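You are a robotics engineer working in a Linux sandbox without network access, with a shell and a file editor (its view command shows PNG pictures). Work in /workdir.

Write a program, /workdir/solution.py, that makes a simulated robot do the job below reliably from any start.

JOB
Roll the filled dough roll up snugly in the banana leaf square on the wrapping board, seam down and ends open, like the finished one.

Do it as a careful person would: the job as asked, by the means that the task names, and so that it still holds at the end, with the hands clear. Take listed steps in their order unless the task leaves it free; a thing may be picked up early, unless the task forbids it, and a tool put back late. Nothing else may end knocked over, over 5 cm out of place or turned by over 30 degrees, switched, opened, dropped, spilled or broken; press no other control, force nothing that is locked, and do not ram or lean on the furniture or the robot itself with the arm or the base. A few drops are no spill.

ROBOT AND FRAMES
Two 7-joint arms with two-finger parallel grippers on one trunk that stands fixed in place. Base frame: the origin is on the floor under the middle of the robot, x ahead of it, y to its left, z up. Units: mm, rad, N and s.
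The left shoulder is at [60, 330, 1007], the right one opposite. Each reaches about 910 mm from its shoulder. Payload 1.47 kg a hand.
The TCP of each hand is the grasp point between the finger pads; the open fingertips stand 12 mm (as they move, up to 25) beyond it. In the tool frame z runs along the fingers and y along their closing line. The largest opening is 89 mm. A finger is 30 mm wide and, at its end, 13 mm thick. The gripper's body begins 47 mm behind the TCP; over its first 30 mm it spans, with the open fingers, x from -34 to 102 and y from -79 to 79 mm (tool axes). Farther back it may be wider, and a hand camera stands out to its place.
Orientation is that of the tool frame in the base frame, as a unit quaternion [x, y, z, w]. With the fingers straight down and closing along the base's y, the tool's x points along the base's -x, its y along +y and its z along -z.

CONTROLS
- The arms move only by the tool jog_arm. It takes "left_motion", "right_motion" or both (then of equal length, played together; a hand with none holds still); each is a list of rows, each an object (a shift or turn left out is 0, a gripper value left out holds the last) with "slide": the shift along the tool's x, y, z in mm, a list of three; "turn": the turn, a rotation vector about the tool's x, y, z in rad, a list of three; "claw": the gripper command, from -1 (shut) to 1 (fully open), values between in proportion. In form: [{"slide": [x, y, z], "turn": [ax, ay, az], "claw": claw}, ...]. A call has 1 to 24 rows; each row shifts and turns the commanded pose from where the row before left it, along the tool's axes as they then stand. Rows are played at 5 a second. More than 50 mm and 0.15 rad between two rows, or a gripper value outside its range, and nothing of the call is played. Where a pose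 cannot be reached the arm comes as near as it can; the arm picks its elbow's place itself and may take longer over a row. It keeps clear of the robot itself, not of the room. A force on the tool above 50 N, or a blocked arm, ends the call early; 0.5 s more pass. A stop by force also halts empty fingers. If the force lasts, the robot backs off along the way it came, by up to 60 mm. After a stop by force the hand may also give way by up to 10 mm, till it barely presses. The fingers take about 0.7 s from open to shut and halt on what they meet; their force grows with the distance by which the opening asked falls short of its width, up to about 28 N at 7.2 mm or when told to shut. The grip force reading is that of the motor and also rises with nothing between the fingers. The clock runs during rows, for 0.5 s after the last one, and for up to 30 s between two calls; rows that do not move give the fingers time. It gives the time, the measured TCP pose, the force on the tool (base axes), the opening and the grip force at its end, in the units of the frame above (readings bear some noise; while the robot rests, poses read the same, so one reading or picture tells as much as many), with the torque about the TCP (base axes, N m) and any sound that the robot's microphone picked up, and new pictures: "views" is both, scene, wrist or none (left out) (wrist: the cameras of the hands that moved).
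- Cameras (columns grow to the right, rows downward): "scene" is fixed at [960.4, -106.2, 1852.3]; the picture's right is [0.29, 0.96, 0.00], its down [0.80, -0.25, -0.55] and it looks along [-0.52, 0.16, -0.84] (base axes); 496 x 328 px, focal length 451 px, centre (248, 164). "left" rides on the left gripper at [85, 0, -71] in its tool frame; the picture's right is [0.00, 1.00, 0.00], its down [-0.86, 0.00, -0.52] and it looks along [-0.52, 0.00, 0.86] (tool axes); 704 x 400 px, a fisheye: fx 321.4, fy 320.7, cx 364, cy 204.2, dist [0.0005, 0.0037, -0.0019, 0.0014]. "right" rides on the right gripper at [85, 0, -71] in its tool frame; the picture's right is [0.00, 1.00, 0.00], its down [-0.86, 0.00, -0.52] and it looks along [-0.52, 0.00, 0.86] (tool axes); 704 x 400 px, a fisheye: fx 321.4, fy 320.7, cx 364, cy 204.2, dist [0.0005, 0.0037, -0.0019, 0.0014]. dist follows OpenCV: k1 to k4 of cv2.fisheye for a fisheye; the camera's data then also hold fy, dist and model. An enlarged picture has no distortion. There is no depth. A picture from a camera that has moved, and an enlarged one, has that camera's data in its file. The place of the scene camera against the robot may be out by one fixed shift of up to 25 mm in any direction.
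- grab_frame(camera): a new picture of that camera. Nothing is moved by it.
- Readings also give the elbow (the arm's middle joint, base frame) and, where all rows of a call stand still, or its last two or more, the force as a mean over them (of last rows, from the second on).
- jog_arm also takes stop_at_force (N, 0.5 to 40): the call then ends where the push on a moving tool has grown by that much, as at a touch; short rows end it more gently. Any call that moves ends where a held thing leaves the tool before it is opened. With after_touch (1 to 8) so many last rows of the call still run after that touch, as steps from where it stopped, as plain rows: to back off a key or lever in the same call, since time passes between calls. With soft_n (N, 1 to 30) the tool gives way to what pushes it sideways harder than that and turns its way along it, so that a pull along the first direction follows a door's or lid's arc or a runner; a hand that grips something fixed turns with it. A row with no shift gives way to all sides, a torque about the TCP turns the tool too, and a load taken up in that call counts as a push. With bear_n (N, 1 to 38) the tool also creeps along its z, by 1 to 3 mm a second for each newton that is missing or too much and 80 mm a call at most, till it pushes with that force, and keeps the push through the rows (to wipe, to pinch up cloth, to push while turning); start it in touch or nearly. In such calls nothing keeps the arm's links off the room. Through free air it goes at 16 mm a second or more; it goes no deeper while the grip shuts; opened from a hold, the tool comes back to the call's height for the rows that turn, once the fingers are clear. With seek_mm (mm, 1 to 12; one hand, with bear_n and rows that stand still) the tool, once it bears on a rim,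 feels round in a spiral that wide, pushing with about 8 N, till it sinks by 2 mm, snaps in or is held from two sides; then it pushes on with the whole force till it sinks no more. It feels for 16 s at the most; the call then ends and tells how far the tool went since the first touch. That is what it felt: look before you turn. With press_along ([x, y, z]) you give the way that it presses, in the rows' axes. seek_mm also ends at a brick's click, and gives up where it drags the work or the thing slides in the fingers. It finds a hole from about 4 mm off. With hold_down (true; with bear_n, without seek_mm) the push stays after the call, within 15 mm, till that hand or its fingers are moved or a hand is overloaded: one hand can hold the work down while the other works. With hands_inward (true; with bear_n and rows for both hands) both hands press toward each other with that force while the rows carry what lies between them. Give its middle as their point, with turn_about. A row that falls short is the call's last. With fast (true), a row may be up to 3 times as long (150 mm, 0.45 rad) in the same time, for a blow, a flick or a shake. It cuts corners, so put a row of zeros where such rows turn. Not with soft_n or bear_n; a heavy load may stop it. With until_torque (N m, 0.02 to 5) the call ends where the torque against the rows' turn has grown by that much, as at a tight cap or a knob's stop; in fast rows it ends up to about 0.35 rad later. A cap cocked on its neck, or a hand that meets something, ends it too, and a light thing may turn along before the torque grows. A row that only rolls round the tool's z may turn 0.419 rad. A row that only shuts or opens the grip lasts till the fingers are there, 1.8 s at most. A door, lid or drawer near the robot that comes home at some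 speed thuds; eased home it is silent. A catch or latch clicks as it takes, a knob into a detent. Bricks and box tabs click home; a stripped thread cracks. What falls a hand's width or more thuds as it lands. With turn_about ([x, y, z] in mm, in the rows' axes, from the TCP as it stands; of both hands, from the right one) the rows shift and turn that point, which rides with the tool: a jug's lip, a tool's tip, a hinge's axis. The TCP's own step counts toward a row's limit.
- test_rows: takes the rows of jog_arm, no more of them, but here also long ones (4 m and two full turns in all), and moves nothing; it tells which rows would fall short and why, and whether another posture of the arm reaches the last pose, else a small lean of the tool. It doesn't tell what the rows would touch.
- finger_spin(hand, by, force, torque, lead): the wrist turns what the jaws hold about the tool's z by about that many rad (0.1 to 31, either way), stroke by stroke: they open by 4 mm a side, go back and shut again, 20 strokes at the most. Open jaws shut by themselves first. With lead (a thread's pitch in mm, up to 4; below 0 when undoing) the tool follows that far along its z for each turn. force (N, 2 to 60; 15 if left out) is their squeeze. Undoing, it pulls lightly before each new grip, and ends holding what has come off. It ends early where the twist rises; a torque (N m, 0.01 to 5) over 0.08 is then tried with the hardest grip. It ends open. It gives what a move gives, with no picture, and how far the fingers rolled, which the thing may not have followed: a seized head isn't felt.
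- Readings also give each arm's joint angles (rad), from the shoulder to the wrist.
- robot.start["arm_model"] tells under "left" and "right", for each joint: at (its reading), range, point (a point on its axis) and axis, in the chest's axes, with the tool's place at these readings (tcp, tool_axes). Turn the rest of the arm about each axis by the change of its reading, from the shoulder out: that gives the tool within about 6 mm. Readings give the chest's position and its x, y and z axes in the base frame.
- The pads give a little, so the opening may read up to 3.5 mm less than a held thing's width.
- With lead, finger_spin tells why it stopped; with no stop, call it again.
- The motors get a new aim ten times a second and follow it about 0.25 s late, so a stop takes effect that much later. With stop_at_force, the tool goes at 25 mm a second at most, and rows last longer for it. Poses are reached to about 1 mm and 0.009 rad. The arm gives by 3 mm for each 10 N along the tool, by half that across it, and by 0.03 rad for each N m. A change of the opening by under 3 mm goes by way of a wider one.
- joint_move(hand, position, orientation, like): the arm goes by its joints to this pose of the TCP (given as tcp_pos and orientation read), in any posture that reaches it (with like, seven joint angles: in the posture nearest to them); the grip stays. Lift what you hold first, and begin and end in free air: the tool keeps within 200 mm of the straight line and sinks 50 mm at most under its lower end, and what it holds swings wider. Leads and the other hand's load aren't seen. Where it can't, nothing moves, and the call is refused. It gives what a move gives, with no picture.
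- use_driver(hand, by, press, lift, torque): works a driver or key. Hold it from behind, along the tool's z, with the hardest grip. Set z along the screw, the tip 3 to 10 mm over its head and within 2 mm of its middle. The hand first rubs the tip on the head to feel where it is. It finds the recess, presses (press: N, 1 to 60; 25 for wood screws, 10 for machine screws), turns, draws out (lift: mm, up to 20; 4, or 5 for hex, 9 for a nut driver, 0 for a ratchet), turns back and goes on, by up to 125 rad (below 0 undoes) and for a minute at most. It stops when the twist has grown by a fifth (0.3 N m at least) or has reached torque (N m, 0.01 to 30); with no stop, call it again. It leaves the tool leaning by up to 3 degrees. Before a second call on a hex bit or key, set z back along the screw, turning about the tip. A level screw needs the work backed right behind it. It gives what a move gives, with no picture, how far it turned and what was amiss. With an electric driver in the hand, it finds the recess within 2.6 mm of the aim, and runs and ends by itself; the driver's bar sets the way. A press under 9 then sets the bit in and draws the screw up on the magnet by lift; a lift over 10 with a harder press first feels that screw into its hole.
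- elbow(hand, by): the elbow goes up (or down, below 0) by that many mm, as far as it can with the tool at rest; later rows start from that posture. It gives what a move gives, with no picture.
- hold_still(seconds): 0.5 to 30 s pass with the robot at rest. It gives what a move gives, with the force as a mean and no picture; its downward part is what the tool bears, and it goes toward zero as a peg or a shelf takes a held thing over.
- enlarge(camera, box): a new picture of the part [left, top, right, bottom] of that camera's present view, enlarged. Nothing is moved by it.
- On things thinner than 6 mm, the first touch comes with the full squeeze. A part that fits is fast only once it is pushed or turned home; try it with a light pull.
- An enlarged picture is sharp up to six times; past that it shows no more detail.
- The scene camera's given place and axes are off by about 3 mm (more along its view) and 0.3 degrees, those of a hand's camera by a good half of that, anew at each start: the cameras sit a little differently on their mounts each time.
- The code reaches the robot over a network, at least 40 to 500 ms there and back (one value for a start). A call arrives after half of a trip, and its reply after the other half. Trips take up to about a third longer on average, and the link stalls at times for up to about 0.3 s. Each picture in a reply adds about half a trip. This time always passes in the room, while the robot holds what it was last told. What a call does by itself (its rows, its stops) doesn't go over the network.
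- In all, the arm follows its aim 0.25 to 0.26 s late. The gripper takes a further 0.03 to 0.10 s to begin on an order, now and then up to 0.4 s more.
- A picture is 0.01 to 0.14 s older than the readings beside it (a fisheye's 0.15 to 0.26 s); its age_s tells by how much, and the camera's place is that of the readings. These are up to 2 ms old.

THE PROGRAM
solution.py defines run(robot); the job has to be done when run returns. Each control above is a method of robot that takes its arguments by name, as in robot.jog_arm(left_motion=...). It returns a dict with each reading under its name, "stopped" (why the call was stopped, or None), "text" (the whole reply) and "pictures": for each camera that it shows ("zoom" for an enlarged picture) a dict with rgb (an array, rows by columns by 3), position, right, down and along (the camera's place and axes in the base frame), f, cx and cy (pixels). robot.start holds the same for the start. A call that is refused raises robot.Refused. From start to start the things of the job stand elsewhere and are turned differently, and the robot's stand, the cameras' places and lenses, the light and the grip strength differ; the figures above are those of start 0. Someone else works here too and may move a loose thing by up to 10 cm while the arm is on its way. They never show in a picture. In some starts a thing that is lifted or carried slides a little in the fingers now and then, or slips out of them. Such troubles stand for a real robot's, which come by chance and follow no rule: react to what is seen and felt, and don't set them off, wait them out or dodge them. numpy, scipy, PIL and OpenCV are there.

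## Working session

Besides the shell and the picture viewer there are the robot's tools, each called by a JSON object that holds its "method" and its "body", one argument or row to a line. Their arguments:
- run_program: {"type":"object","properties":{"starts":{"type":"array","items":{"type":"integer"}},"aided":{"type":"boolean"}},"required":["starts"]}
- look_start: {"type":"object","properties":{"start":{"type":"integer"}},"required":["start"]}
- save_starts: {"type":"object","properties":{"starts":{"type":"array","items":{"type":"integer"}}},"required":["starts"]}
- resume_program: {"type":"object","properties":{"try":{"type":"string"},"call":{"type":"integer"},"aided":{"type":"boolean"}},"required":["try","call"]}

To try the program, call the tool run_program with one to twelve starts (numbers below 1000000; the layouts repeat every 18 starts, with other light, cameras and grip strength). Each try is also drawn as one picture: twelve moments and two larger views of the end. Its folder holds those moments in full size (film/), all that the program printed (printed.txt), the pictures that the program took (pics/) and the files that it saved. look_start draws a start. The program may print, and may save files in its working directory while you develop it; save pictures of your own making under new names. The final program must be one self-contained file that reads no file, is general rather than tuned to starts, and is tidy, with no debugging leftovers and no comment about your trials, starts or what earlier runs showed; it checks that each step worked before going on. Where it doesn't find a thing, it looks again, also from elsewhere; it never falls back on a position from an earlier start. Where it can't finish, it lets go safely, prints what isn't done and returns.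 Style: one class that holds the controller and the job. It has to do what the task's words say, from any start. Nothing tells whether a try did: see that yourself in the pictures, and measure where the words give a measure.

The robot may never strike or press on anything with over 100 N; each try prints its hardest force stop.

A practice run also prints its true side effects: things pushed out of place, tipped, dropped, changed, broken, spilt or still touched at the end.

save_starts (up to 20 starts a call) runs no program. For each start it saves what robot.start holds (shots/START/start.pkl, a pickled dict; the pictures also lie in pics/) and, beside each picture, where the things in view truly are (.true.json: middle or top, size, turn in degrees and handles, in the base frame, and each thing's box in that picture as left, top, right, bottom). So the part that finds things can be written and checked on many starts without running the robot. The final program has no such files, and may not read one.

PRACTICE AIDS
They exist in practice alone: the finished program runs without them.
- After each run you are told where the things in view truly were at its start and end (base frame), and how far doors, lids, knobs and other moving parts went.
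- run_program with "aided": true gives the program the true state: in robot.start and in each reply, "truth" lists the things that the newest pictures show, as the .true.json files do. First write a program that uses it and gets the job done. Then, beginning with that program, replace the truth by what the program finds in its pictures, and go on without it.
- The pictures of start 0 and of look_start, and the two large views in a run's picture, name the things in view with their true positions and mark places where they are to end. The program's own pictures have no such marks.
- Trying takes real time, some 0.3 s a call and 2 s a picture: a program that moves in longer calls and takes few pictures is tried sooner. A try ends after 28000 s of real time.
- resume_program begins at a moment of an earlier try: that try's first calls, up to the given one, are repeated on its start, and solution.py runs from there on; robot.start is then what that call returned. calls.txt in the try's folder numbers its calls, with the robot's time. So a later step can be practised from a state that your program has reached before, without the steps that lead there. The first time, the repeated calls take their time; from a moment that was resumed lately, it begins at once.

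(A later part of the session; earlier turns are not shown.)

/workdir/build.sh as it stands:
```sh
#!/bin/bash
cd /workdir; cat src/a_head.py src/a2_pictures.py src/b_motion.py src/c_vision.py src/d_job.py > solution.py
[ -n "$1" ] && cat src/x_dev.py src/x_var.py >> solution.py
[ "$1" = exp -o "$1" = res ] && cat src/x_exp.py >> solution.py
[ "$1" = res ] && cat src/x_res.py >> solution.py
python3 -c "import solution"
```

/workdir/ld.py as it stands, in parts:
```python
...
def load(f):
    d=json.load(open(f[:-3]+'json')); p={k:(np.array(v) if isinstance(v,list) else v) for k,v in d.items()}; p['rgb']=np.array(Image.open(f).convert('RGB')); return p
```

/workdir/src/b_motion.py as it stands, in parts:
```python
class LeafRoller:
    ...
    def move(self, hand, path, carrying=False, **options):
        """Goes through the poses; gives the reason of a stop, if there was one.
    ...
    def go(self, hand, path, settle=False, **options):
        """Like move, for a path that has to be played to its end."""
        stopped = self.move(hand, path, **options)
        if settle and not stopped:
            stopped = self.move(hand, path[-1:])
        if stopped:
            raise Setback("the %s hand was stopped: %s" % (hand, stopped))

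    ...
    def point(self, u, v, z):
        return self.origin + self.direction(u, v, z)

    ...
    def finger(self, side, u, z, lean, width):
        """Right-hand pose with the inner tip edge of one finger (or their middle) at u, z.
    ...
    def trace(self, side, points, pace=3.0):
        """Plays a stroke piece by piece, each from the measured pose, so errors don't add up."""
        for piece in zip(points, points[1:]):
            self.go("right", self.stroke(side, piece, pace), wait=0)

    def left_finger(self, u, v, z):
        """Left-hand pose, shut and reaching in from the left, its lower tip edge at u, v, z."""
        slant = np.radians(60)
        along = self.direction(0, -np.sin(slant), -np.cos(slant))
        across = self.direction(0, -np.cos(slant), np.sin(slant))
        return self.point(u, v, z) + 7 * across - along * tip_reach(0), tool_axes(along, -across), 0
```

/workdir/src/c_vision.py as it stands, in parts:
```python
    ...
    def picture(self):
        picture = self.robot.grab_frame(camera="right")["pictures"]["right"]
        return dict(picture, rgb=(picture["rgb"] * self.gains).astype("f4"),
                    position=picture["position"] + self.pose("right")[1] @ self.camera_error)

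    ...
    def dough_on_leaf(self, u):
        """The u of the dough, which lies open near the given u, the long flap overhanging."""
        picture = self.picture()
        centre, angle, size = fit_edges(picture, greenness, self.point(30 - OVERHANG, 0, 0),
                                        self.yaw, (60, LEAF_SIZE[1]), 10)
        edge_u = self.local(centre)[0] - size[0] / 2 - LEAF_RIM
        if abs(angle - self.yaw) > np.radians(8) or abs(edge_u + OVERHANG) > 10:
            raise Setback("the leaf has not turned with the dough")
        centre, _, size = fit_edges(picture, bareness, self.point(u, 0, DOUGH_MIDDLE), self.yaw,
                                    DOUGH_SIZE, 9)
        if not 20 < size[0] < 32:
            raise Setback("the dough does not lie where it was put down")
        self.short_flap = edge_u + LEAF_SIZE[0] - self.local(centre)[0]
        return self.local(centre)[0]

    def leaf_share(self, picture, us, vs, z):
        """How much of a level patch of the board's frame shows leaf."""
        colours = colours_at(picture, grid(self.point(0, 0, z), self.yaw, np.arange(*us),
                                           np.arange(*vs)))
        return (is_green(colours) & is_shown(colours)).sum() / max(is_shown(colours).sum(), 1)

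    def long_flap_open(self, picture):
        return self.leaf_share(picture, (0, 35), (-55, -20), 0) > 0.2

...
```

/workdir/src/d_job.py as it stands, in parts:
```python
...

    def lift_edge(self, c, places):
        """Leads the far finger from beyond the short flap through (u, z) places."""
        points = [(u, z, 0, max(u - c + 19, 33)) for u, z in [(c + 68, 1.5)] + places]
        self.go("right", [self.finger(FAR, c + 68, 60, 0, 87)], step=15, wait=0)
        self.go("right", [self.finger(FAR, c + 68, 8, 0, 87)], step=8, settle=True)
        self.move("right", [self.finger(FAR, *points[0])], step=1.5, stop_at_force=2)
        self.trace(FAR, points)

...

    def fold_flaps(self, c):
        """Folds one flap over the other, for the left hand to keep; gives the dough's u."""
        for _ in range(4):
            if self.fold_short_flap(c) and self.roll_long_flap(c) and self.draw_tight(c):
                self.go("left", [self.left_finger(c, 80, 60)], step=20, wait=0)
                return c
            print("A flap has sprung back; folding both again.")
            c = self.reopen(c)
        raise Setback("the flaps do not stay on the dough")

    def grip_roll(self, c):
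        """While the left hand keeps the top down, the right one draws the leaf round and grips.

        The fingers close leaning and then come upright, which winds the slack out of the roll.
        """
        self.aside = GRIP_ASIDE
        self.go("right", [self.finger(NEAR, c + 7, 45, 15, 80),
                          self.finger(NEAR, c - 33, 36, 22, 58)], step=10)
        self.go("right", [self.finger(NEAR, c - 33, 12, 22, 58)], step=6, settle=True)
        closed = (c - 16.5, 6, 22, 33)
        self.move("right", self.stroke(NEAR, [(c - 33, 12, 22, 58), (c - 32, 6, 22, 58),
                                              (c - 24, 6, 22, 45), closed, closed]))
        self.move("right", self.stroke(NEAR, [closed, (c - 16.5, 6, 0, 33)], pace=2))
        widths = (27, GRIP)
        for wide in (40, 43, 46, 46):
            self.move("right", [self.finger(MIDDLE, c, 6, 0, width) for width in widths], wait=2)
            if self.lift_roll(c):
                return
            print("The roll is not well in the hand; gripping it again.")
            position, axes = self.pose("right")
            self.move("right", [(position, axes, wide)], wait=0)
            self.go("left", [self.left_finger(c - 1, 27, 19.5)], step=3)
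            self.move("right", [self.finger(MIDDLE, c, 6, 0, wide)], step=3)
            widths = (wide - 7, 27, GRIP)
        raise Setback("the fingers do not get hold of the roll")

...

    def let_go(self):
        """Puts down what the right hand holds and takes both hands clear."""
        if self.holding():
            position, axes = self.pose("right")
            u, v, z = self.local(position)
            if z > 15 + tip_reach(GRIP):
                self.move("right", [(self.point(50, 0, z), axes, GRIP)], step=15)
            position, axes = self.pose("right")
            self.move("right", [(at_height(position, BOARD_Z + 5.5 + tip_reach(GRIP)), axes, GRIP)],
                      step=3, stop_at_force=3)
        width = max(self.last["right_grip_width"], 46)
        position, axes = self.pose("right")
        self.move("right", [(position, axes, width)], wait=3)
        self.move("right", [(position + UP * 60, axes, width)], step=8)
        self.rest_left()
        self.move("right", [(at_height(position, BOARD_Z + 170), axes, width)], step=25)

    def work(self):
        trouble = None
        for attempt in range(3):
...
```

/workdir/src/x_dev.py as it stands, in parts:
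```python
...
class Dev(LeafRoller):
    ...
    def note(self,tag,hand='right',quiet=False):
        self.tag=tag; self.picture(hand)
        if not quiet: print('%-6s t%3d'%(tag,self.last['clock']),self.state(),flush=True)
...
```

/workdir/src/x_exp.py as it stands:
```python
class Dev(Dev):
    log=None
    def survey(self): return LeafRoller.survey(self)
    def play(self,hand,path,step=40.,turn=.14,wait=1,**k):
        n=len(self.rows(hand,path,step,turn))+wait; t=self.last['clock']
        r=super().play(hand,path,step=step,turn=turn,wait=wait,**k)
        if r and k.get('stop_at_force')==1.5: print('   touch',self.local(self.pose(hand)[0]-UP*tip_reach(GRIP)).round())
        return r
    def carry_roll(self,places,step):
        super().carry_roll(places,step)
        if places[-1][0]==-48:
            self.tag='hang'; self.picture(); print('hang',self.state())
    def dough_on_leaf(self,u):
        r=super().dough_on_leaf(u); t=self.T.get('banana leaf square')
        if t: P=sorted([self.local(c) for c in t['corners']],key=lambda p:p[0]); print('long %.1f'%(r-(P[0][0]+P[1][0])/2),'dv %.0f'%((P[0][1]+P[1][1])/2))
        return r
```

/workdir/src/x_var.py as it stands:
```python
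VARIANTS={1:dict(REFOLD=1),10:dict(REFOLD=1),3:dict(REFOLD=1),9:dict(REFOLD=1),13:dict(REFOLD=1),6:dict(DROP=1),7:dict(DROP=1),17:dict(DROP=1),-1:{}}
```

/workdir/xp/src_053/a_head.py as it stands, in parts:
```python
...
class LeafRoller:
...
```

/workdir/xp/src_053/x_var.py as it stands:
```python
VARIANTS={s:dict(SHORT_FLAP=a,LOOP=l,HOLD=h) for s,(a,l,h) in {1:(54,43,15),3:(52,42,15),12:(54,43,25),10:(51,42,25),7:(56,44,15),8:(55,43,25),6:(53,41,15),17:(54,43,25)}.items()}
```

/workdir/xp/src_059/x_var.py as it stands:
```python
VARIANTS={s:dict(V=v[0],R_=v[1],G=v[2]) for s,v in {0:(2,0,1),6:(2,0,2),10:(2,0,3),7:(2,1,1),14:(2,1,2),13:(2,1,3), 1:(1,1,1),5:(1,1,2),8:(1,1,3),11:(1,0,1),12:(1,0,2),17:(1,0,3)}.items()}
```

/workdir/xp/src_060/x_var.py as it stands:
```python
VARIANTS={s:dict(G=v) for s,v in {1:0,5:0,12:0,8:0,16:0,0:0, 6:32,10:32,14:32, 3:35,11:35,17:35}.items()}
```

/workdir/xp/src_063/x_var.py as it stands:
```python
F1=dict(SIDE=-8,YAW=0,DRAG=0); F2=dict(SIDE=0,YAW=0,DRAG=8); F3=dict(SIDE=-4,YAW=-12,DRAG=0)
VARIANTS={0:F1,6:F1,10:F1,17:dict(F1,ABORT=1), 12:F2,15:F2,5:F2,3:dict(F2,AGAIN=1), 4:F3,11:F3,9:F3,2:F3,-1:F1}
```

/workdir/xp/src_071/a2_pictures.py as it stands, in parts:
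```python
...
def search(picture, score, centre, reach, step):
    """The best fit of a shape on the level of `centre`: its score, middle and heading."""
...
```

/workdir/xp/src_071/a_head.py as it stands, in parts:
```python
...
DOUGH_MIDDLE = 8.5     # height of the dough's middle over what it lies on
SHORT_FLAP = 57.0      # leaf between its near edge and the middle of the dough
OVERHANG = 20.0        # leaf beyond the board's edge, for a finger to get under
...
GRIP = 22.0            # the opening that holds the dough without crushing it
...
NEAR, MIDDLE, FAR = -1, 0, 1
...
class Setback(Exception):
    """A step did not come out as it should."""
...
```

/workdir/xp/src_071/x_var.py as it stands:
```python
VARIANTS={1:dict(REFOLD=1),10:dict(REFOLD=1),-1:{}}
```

```bash
cd /workdir; python3 - <<'E'
import glob,re,numpy as np
out=[]
def cs(l): return np.array([[float(x) for x in m] for m in re.findall(r'\((-?\d+) (-?\d+) (-?\d+)\)',l)])
def D(l):
    m=re.search(r'D \[\s*([-\d.]+)\s+([-\d.]+)\s+([-\d.]+)',l); return float(m[1]) if m else np.nan
for f in sorted(glob.glob('runs/0[567]*/printed.txt')):
    L=open(f).read().split('\n'); n=f.split('/')[1]
    if int(n[:3])<57: continue
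    o=[l for l in L if l.startswith(('overh','kept'))]
    if not o or len(cs(o[0]))<4: continue
    C=cs(o[0]); lg=D(o[0])-(C[0,0]+C[2,0])/2
    i=L.index(o[0]); rest=L[i+1:]
    let=[l for l in rest if l.startswith('let')]; 
    tail=lambda l:(cs(l)[[1,3],0]-D(l)).round() if len(cs(l))==4 else ''
    top=re.search(r'top (\d+)',o[0])[1]
    msg=[l[:32] for l in rest if l.startswith(('A flap','The free','Beginning','SETBACK','The roll lies'))]
    if (let and np.mean(tail(let[0]))>44) or (msg and msg[0].startswith('A flap') and 'REFOLD' not in L[0]): print('%-12s long %.0f top %s let %s %s %s'%(n,lg,top,tail(let[0]) if let else '',msg[:1],L[0][:70]))
E
grep -n "" xp/src_063/x_var.py | cut -c1-400; ls xp
```

```text
057_start0   long 94 top 29 let [59. 51.] ['SETBACK the roll slipped from th'] variant {'V': 2}
057_start10  long 92 top 34 let [54. 48.] ['SETBACK the roll has come open'] variant {'V': 1}
057_start13  long 93 top 30 let [59. 45.] [] variant {'V': 1}
057_start2   long 96 top 30 let [58. 46.] [] variant {'V': 3}
057_start6   long 87 top 37 let [66. 42.] ['SETBACK the roll has come open'] variant {'V': 3}
057_start9   long 96 top 32 let [54. 50.] [] variant {'V': 7}
058_start6   long 92 top 30 let [49. 40.] [] variant {'V': 1}
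058_start9   long 98 top 33 let [50. 49.] [] variant {'V': 1}
059_start13  long 97 top 32 let [51. 51.] [] variant {'V': 2, 'R_': 1, 'G': 3}
059_start14  long 90 top 31 let [51. 38.] ['SETBACK the roll slipped from th'] variant {'V': 2, 'R_': 1, 'G': 2}
059_start7   long 96 top 33 let [52. 50.] ['SETBACK the roll slipped from th'] variant {'V': 2, 'R_': 1, 'G': 1}
060_start19  long 94 top 31 let [60. 38.] [] variant {'G': 32}
060_start26  long 96 top 31 let [50. 49.] [] variant None
060_start29  long 92 top 31 let [48. 43.] [] variant {'G': 32}
060_start30  long 89 top 38 let [59. 44.] [] variant None
061_start12  long 87 top 38 let [53. 38.] ['SETBACK the roll slipped from th'] variant {'KEEP': [(7, 19, 20.5), (7, 8, 20.5)], 'ARC': 30, 'SKEW': -0.
061_start15  long 95 top 32 let [54. 50.] ['SETBACK the roll has come open'] variant {'KEEP': [(7, 19, 20.5)], 'ARC': 30, 'SKEW': -0.035}
061_start27  long 96 top 35 let [53. 53.] [] variant {'KEEP': [], 'ARC': 33, 'SKEW': -0.035}
061_start4   long 96 top 32 let [55. 53.] ['SETBACK the roll has come open'] variant {'KEEP': [(7, 19, 20.5)], 'ARC': 30, 'SKEW': -0.035}
061_start5   long 93 top 28 let [49. 50.] ['SETBACK the roll has come open'] variant {'KEEP': [(7, 19, 20.5), (7, 8, 20.5)], 'ARC': 30, 'SKEW': -0.
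062_start1   long 98 top 33 let [49. 41.] ['SETBACK end'] variant {'M': 'P', 'ARC': 36}
062_start11  long 97 top 36 let [52. 50.] ['SETBACK the roll has come open'] variant {'M': 'S'}
062_start15  long 96 top 27 let [53. 53.] ['SETBACK end'] variant {'M': 'Q', 'ARC': 30}
062_start17  long 91 top 35 let [55. 50.] ['SETBACK the roll has come open'] variant {'M': 'S'}
062_start4   long 97 top 29 let [51. 43.] ['SETBACK end'] variant {'M': 'P', 'ARC': 36}
062_start5   long 91 top 35 let [55. 56.] ['SETBACK the roll has come open'] variant {'M': 'S'}
070_start45  long 90 top 32 let [29. 35.] ['A flap has sprung back; folding '] start  t139 (-21 -55 -3) (93 -59 44) (-18 60 0) (95 56 45) top 45 D [7
072_start17  long 95 top 33 let  ['A flap has sprung back; folding '] variant {'DROP': 1}
1:F1=dict(SIDE=-8,YAW=0,DRAG=0); F2=dict(SIDE=0,YAW=0,DRAG=8); F3=dict(SIDE=-4,YAW=-12,DRAG=0)
2:VARIANTS={0:F1,6:F1,10:F1,17:dict(F1,ABORT=1), 12:F2,15:F2,5:F2,3:dict(F2,AGAIN=1), 4:F3,11:F3,9:F3,2:F3,-1:F1}
base.py
d_job_040.py
d_job_045.py
d_job_047.py
d_job_048.py
d_job_049.py
d_job_050.py
d_job_051.py
d_job_052.py
d_job_053.py
src_053
src_059
src_060
src_063
src_071
x1.py
x2.py
x3.py
x4.py
```

```bash
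cd /workdir; python3 - <<'E'
import glob,pickle,numpy as np
from PIL import Image,ImageDraw
fs=[]
for r in sorted(glob.glob('runs/07[12]_*')):
    g=sorted(glob.glob(r+'/k*overh.pkl'))
    if g: fs.append(g[0])
per=8; W=235; H=330; N=Image.new('RGB',(W*per,H*-(-len(fs)//per)))
for i,f in enumerate(fs):
    d=pickle.load(open(f,'rb')); im=d['pic']['rgb']; im=im[90:340,225:403]
    m=Image.fromarray(np.clip(255*(im/255*1.2)**.8,0,255).astype('u1')).resize((W,H),Image.LANCZOS); ImageDraw.Draw(m).text((3,3),f[5:18],fill=(255,0,255)); N.paste(m,(i%per*W,i//per*H))
N.save('m.png')
E
```

```text
(no output)
```

View /workdir/m.png

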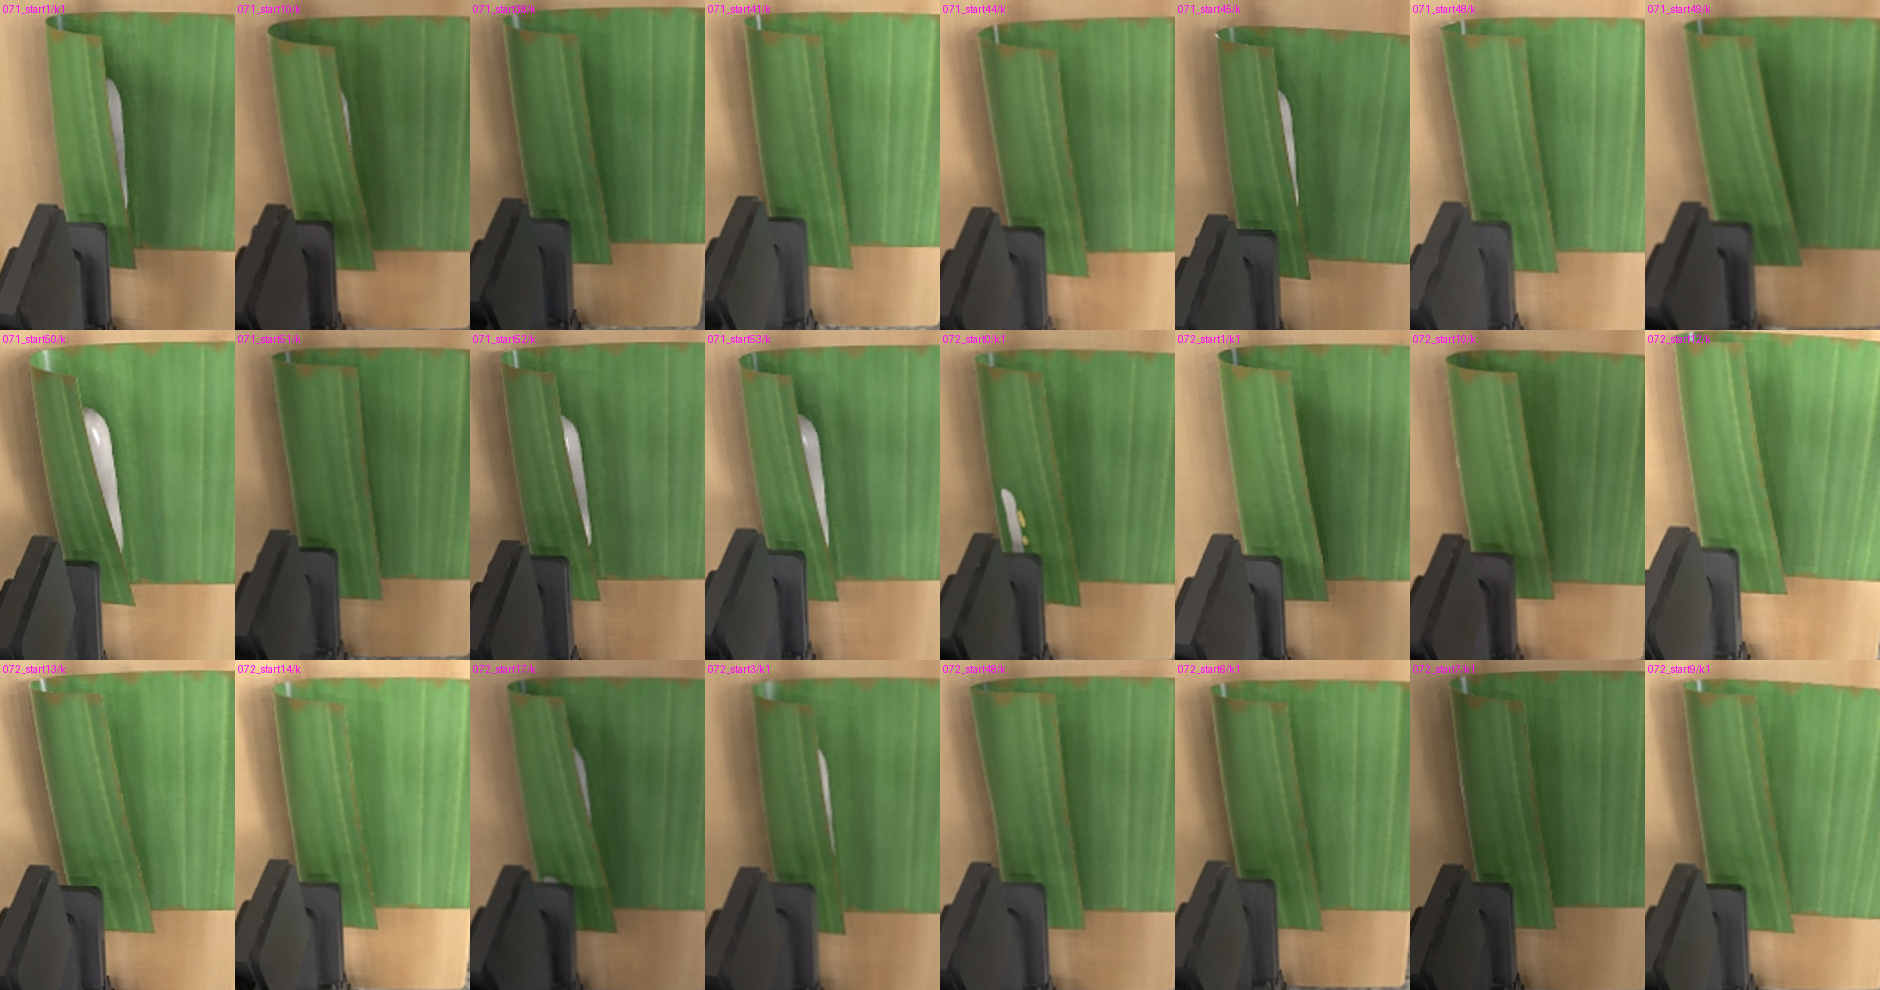

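```bash
cd /workdir; python3 - <<'E'
import glob,pickle,numpy as np
def st(f):
    d=pickle.load(open(f,'rb')); T=d['truth']; t=T.get('banana leaf square'); g=T.get('filled dough roll')
    if not(t and g): return None
    y=d['yaw']; R=np.array([[np.cos(y),np.sin(y),0],[-np.sin(y),np.cos(y),0],[0,0,1]]); P=sorted([R@(np.array(c)-d['origin']) for c in t['corners']],key=lambda p:p[0])
    D=R@(np.array(g['centre'])-d['origin']); return D[0]-(P[0][0]+P[1][0])/2, D[0], abs(P[0][0]-P[1][0])
out=[]
for r in sorted(glob.glob('runs/06[0-4]_*')+glob.glob('runs/07[12]_*')+glob.glob('runs/05[6-9]_*')):
    g=sorted(glob.glob(r+'/k*.pkl')); i=[k for k,f in enumerate(g) if 'dough_on_leaf' in f]
    if not i or 'survey' not in g[i[0]-1]: continue
    a,b=st(g[i[0]-1]),st(g[i[0]])
    if a and b: out.append((round(a[0],1),round(b[0],1),round(a[1],1),r[5:]))
out.sort()
import collections
B=collections.defaultdict(list)
for o in out: B[int(o[0])].append(round(o[1]))
for k in sorted(B): print(k,sorted(B[k]))
print([o for o in out if o[3][:2]=='07'])
E
```

```text
53 [91, 92, 92, 92, 93, 96, 96, 96, 96, 96, 96, 97, 97]
54 [90, 90, 90, 91, 91, 91, 91, 92, 92, 92, 92, 92, 92, 92, 92, 92, 92, 92, 93, 93, 93, 95, 96, 96, 96, 96, 97, 97, 97, 98, 98, 98]
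55 [90, 91, 91, 92, 92, 92, 92, 93, 93, 93, 96, 96]
56 [90, 91, 91, 91, 92, 93, 93, 93, 93, 93, 96, 97]
57 [90, 90, 90, 90, 90, 90, 91, 91, 91, 92, 92, 92, 92, 92, 92, 92, 93, 93, 96, 97]
58 [90, 90, 90, 90, 91, 91, 92, 92, 92, 93]
59 [90, 91, 91]
[(np.float64(53.7), np.float64(96.2), np.float64(34.7), '071_start45'), (np.float64(54.4), np.float64(97.1), np.float64(34.7), '071_start50'), (np.float64(54.7), np.float64(98.0), np.float64(35.3), '071_start1'), (np.float64(54.8), np.float64(90.1), np.float64(36.3), '072_start9'), (np.float64(55.9), np.float64(96.5), np.float64(36.7), '071_start52'), (np.float64(56.9), np.float64(93.3), np.float64(36.2), '072_start17'), (np.float64(56.9), np.float64(97.2), np.float64(36.0), '071_start53'), (np.float64(57.0), np.float64(92.1), np.float64(36.7), '072_start7'), (np.float64(57.3), np.float64(90.7), np.float64(37.8), '072_start12'), (np.float64(57.3), np.float64(96.5), np.float64(38.7), '072_start3'), (np.float64(57.5), np.float64(90.2), np.float64(35.0), '071_start51'), (np.float64(57.6), np.float64(92.6), np.float64(37.5), '072_start14'), (np.float64(57.7), np.float64(91.6), np.float64(38.7), '072_start48'), (np.float64(58.0), np.float64(92.5), np.float64(37.5), '071_start10'), (np.float64(58.1), np.float64(91.5), np.float64(38.8), '072_start1'), (np.float64(58.3), np.float64(90.0), np.float64(37.5), '072_start6'), (np.float64(58.3), np.float64(90.0), np.float64(38.8), '072_start13'), (np.float64(58.3), np.float64(90.8), np.float64(39.2), '072_start10'), (np.float64(58.3), np.float64(93.0), np.float64(36.3), '072_start0'), (np.float64(58.4), np.float64(90.5), np.float64(37.4), '071_start48'), (np.float64(58.5), np.float64(92.0), np.float64(38.6), '071_start44'), (np.float64(59.4), np.float64(90.6), np.float64(38.3), '071_start41'),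 (np.float64(59.4), np.float64(90.9), np.float64(40.5), '071_start38'), (np.float64(59.7), np.float64(90.1), np.float64(38.5), '071_start49')]
```

```bash
cd /workdir; python3 - <<'E'
import glob
from PIL import Image,ImageDraw
fs=[]
for r in sorted(glob.glob('runs/07[12]_*')):
    g=sorted(glob.glob(r+'/s*roll.png'))
    if g: fs.append(g[-1])
print(len(fs))
per=5; W=376; H=263; N=Image.new('RGB',(W*per,H*-(-len(fs)//per)))
for i,f in enumerate(fs):
    m=Image.open(f).convert('RGB'); w,h=m.size; m=m.crop((w*.15,h*.15,w*.85,h*.85)).resize((W,H),Image.LANCZOS); m=m.point(lambda x:min(255,255*(x/255*1.2)**.75)); ImageDraw.Draw(m).text((3,3),f[5:18],fill=(255,0,255)); N.paste(m,(i%per*W,i//per*H))
N.save('m.png')
E
```

```text
18
```

View /workdir/m.png

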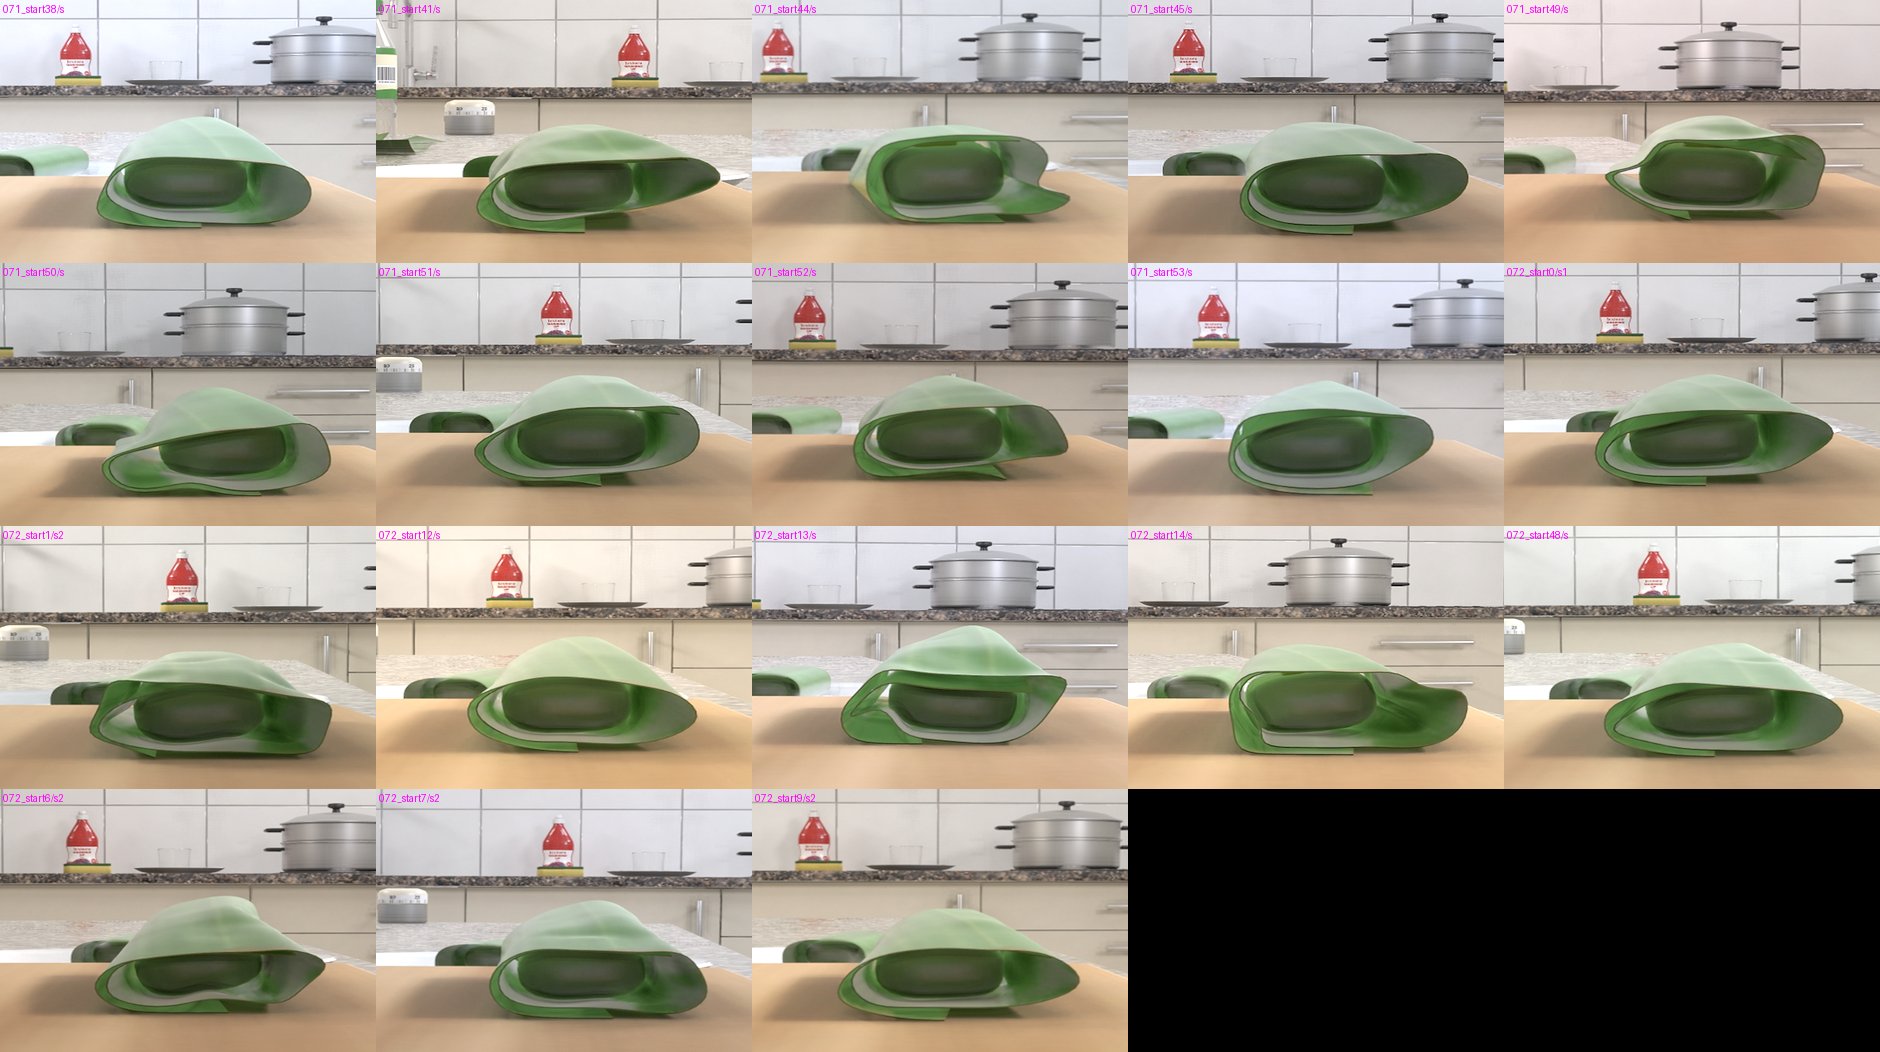

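```bash
cd /workdir; python3 - <<'E'
p='src/a_head.py'; s=open(p).read()
s=s.replace('SHORT_FLAP = 57.0','SHORT_FLAP = 59.0'); open(p,'w').write(s)
p='src/d_job.py'; s=open(p).read()
a=s.index('    def lift_edge('); b=s.index('    def fold_flaps(self, c):')
s=s[:a]+'''    def stand_flap_up(self, c):
        """The short flap keeps some of its bend: the far finger takes its edge and swings it up."""
        radius = self.short_flap - 17
        arc = [(c + 10 + radius * np.cos(angle), max(radius * np.sin(angle) - 12, 1.5))
               for angle in np.radians((18, 35, 50, 65, 83))]
        self.go("right", [self.finger(FAR, c + 68, 60, 0, 87)], step=15, wait=0)
        self.go("right", [self.finger(FAR, c + 68, 8, 0, 87)], step=8, settle=True)
        self.move("right", [self.finger(FAR, c + 68, 1.5, 0, 87)], step=1.5, stop_at_force=2)
        self.trace(FAR, [(u, z, 0, 87) for u, z in [(c + 68, 1.5)] + arc])

    def reopen(self, c):
        """Lets both flaps spring open and puts the far finger behind the short one again."""
        above = self.finger(FAR, c + 20, 75, 0, 87)
        self.go("left", [self.left_finger(c + 10, 130, 100)], step=20, wait=0)
        self.go("right", [self.finger(NEAR, c - 20, 45, 15, 80),
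                          self.finger(NEAR, c - 60, 50, 15, 80), above], step=8, wait=3)
        if not self.long_flap_open(self.picture()):       # it clings to the dough: peel it off
            self.stand_flap_up(c)
            self.go("right", [self.finger(FAR, c - 5, 32, 0, 87), self.finger(FAR, c - 40, 35, 0, 87),
                              self.finger(FAR, c - 40, 75, 0, 87), above], step=4, wait=3)
        c = self.dough_on_leaf(c)
        self.stand_flap_up(c)
        self.go("right", [self.finger(FAR, c + 15, 20, 0, 70), self.finger(FAR, c + 17, 6, 0, 70)],
                step=3, wait=2)
        return self.dough_on_leaf(c)

'''+s[b:]
s=s.replace('''        closed = (c - 16.5, 6, 22, 33)''','''        closed = (c - 16.5, 6, 22, 36)''').replace('''[closed, (c - 16.5, 6, 0, 33)], pace=2))
        widths = (27, GRIP)''','''[closed, (c - 16.5, 6, 0, 36)], pace=2))
        widths = (32, 27, GRIP)''')
open(p,'w').write(s)
p='src/c_vision.py'; s=open(p).read()
s=s.replace('''        if abs(angle - self.yaw) > np.radians(8) or abs(edge_u + OVERHANG) > 10:
            raise Setback("the leaf has not turned with the dough")''','''        if (not self.long_flap_open(picture) or abs(angle - self.yaw) > np.radians(8)
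                or abs(edge_u + OVERHANG) > 10):
            raise Setback("the long flap does not overhang the board's edge")''')
open(p,'w').write(s)
p='src/x_exp.py'; s=open(p).read()
s+='''    def let_go(self):
        self.note('fail'); print('SETBACK',sys.exc_info()[1]); raise Stop()
    def scoop(self,width):
        if width==80 and globals().get('ESC') and not getattr(self,'es',0):
            self.es=1; self.go('left',[self.left_finger(self.c+10,19,60)],step=10,wait=5); self.go('left',[self.left_finger(self.c+10,64,60)],step=20)
            self.tg=self.together; self.together=lambda l,r: (self.go('right',r),setattr(self,'together',self.tg))
        super().scoop(width)
    def reopen(self,c):
        self.ro=getattr(self,'ro',0)+1
        if self.ro>2: raise Setback('twice')
        return super().reopen(c)
    def stand_flap_up(self,c):
        super().stand_flap_up(c); self.note('stand')
class Stop(Exception): pass
_run=run
def run(robot):
    try: _run(robot)
    except Stop: pass
'''
open(p,'w').write(s)
E
cat > src/x_var.py <<'E'
VARIANTS={1:dict(ESC=1),10:dict(ESC=1),3:dict(ESC=1),9:dict(ESC=1),17:dict(ESC=1),-1:{}}
E
./build.sh exp; python3 - <<'E'
import sys; sys.path.insert(0,'/workdir')
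import pickle,glob,numpy as np, solution as S
for f in sorted(glob.glob('/workdir/runs/07[12]_*/k*dough_on_leaf.pkl')+glob.glob('/workdir/runs/07[12]_*/k*let.pkl')):
    d=pickle.load(open(f,'rb')); o=S.LeafRoller.__new__(S.LeafRoller); o.origin,o.yaw=d['origin'],d['yaw']
    print(f[14:-4].replace('_start','_').replace('dough_on_leaf','D'),'%.1f'%o.leaf_share(d['pic'],(0,35),(-55,-20),0),end='; ')
E
```

```text
071_1/k09_D 1.0; 071_1/k12_D 0.0; 071_1/k13_D 0.0; 071_10/k13_D 1.0; 071_10/k16_D 1.0; 071_10/k17_D 1.0; 071_10/k19_D 1.0; 071_10/k20_D 1.0; 071_10/k23_D 0.0; 071_38/k12_D 1.0; 071_38/k15_let 0.0; 071_41/k27_D 1.0; 071_41/k30_let 0.0; 071_44/k11_D 1.0; 071_44/k14_let 0.0; 071_45/k11_D 0.9; 071_45/k14_let 0.0; 071_48/k15_D 1.0; 071_48/k18_let 0.0; 071_49/k11_D 1.0; 071_49/k14_let 0.0; 071_50/k19_D 1.0; 071_50/k22_let 0.0; 071_51/k15_D 1.0; 071_51/k18_let 0.0; 071_52/k09_D 1.0; 071_52/k12_let 0.0; 071_53/k10_D 1.0; 071_53/k13_let 0.0; 072_0/k09_D 1.0; 072_0/k12_let 0.0; 072_1/k09_D 1.0; 072_1/k13_D 1.0; 072_1/k14_D 1.0; 072_1/k17_let 0.0; 072_10/k17_D 1.0; 072_10/k21_D 0.9; 072_10/k22_D 0.9; 072_10/k25_D 0.9; 072_10/k26_D 0.9; 072_10/k29_D 0.9; 072_10/k30_D 0.9; 072_10/k33_D 0.9; 072_10/k34_D 0.9; 072_10/k42_D 0.9; 072_10/k45_let 0.9; 072_10/k47_D 0.9; 072_12/k09_D 1.0; 072_12/k12_let 0.0; 072_13/k15_D 1.0; 072_13/k19_D 1.0; 072_13/k20_D 1.0; 072_13/k23_let 0.0; 072_14/k13_D 1.0; 072_14/k16_let 0.0; 072_17/k09_D 1.0; 072_17/k13_D 0.0; 072_17/k14_D 0.0; 072_3/k13_D 1.0; 072_3/k17_D 1.0; 072_3/k18_D 1.0; 072_3/k21_D 1.0; 072_3/k22_D 1.0; 072_3/k25_D 1.0; 072_3/k26_D 1.0; 072_3/k29_D 1.0; 072_3/k30_D 1.0; 072_3/k38_D 1.0; 072_3/k41_let 1.0; 072_3/k43_D 1.0; 072_3/k44_D 1.0; 072_3/k47_let 1.0; 072_3/k49_D 1.0; 072_3/k50_D 0.8; 072_3/k53_let 0.8; 072_3/k55_D 0.8; 072_3/k56_D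 0.8; 072_3/k59_let 0.9; 072_3/k61_D 0.9; 072_3/k62_D 0.8; 072_48/k09_D 1.0; 072_48/k12_let 0.0; 072_6/k13_D 1.0; 072_6/k16_let 0.0; 072_7/k15_D 1.0; 072_7/k18_let 0.0; 072_9/k11_D 0.9; 072_9/k15_D 0.9; 072_9/k16_D 0.9; 072_9/k19_let 0.0; 
```

```bash
cd /workdir; python3 - <<'E'
p='src/d_job.py'; s=open(p).read()
a=s.index('    def stand_flap_up('); b=s.index('    def reopen(self, c):')
s=s[:a]+'''    def stand_flap_up(self, c):
        """The short flap keeps some of its bend: the far finger takes its edge and swings it up.

        The near finger stays where it came down, so as not to drag the leaf along.
        """
        beyond, radius = c + self.short_flap + 4, self.short_flap - 17
        arc = [(c + 10 + radius * np.cos(angle), max(radius * np.sin(angle) - 12, 1.5))
               for angle in np.radians((18, 35, 50, 65, 83))]
        self.go("right", [self.finger(FAR, beyond, 60, 0, 88)], step=15, wait=0)
        self.go("right", [self.finger(FAR, beyond, 8, 0, 88)], step=8, settle=True)
        self.move("right", [self.finger(FAR, beyond, 1.5, 0, 88)], step=1.5, stop_at_force=2)
        self.trace(FAR, [(u, z, 0, 88 - beyond + u) for u, z in [(beyond, 1.5)] + arc])

'''+s[b:]
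s=s.replace('''            self.go("right", [self.finger(FAR, c - 5, 32, 0, 87), self.finger(FAR, c - 40, 35, 0, 87),
                              self.finger(FAR, c - 40, 75, 0, 87), above], step=4, wait=3)
''','''            peel = ((c + 12, 32), (c - 5, 32), (c - 40, 35), (c - 40, 75))
            self.go("right", [self.finger(FAR, u, z, 0, 87) for u, z in peel] + [above], step=4,
                    wait=3)
''')
open(p,'w').write(s)
E
./build.sh exp
```

```text
(no output)
```

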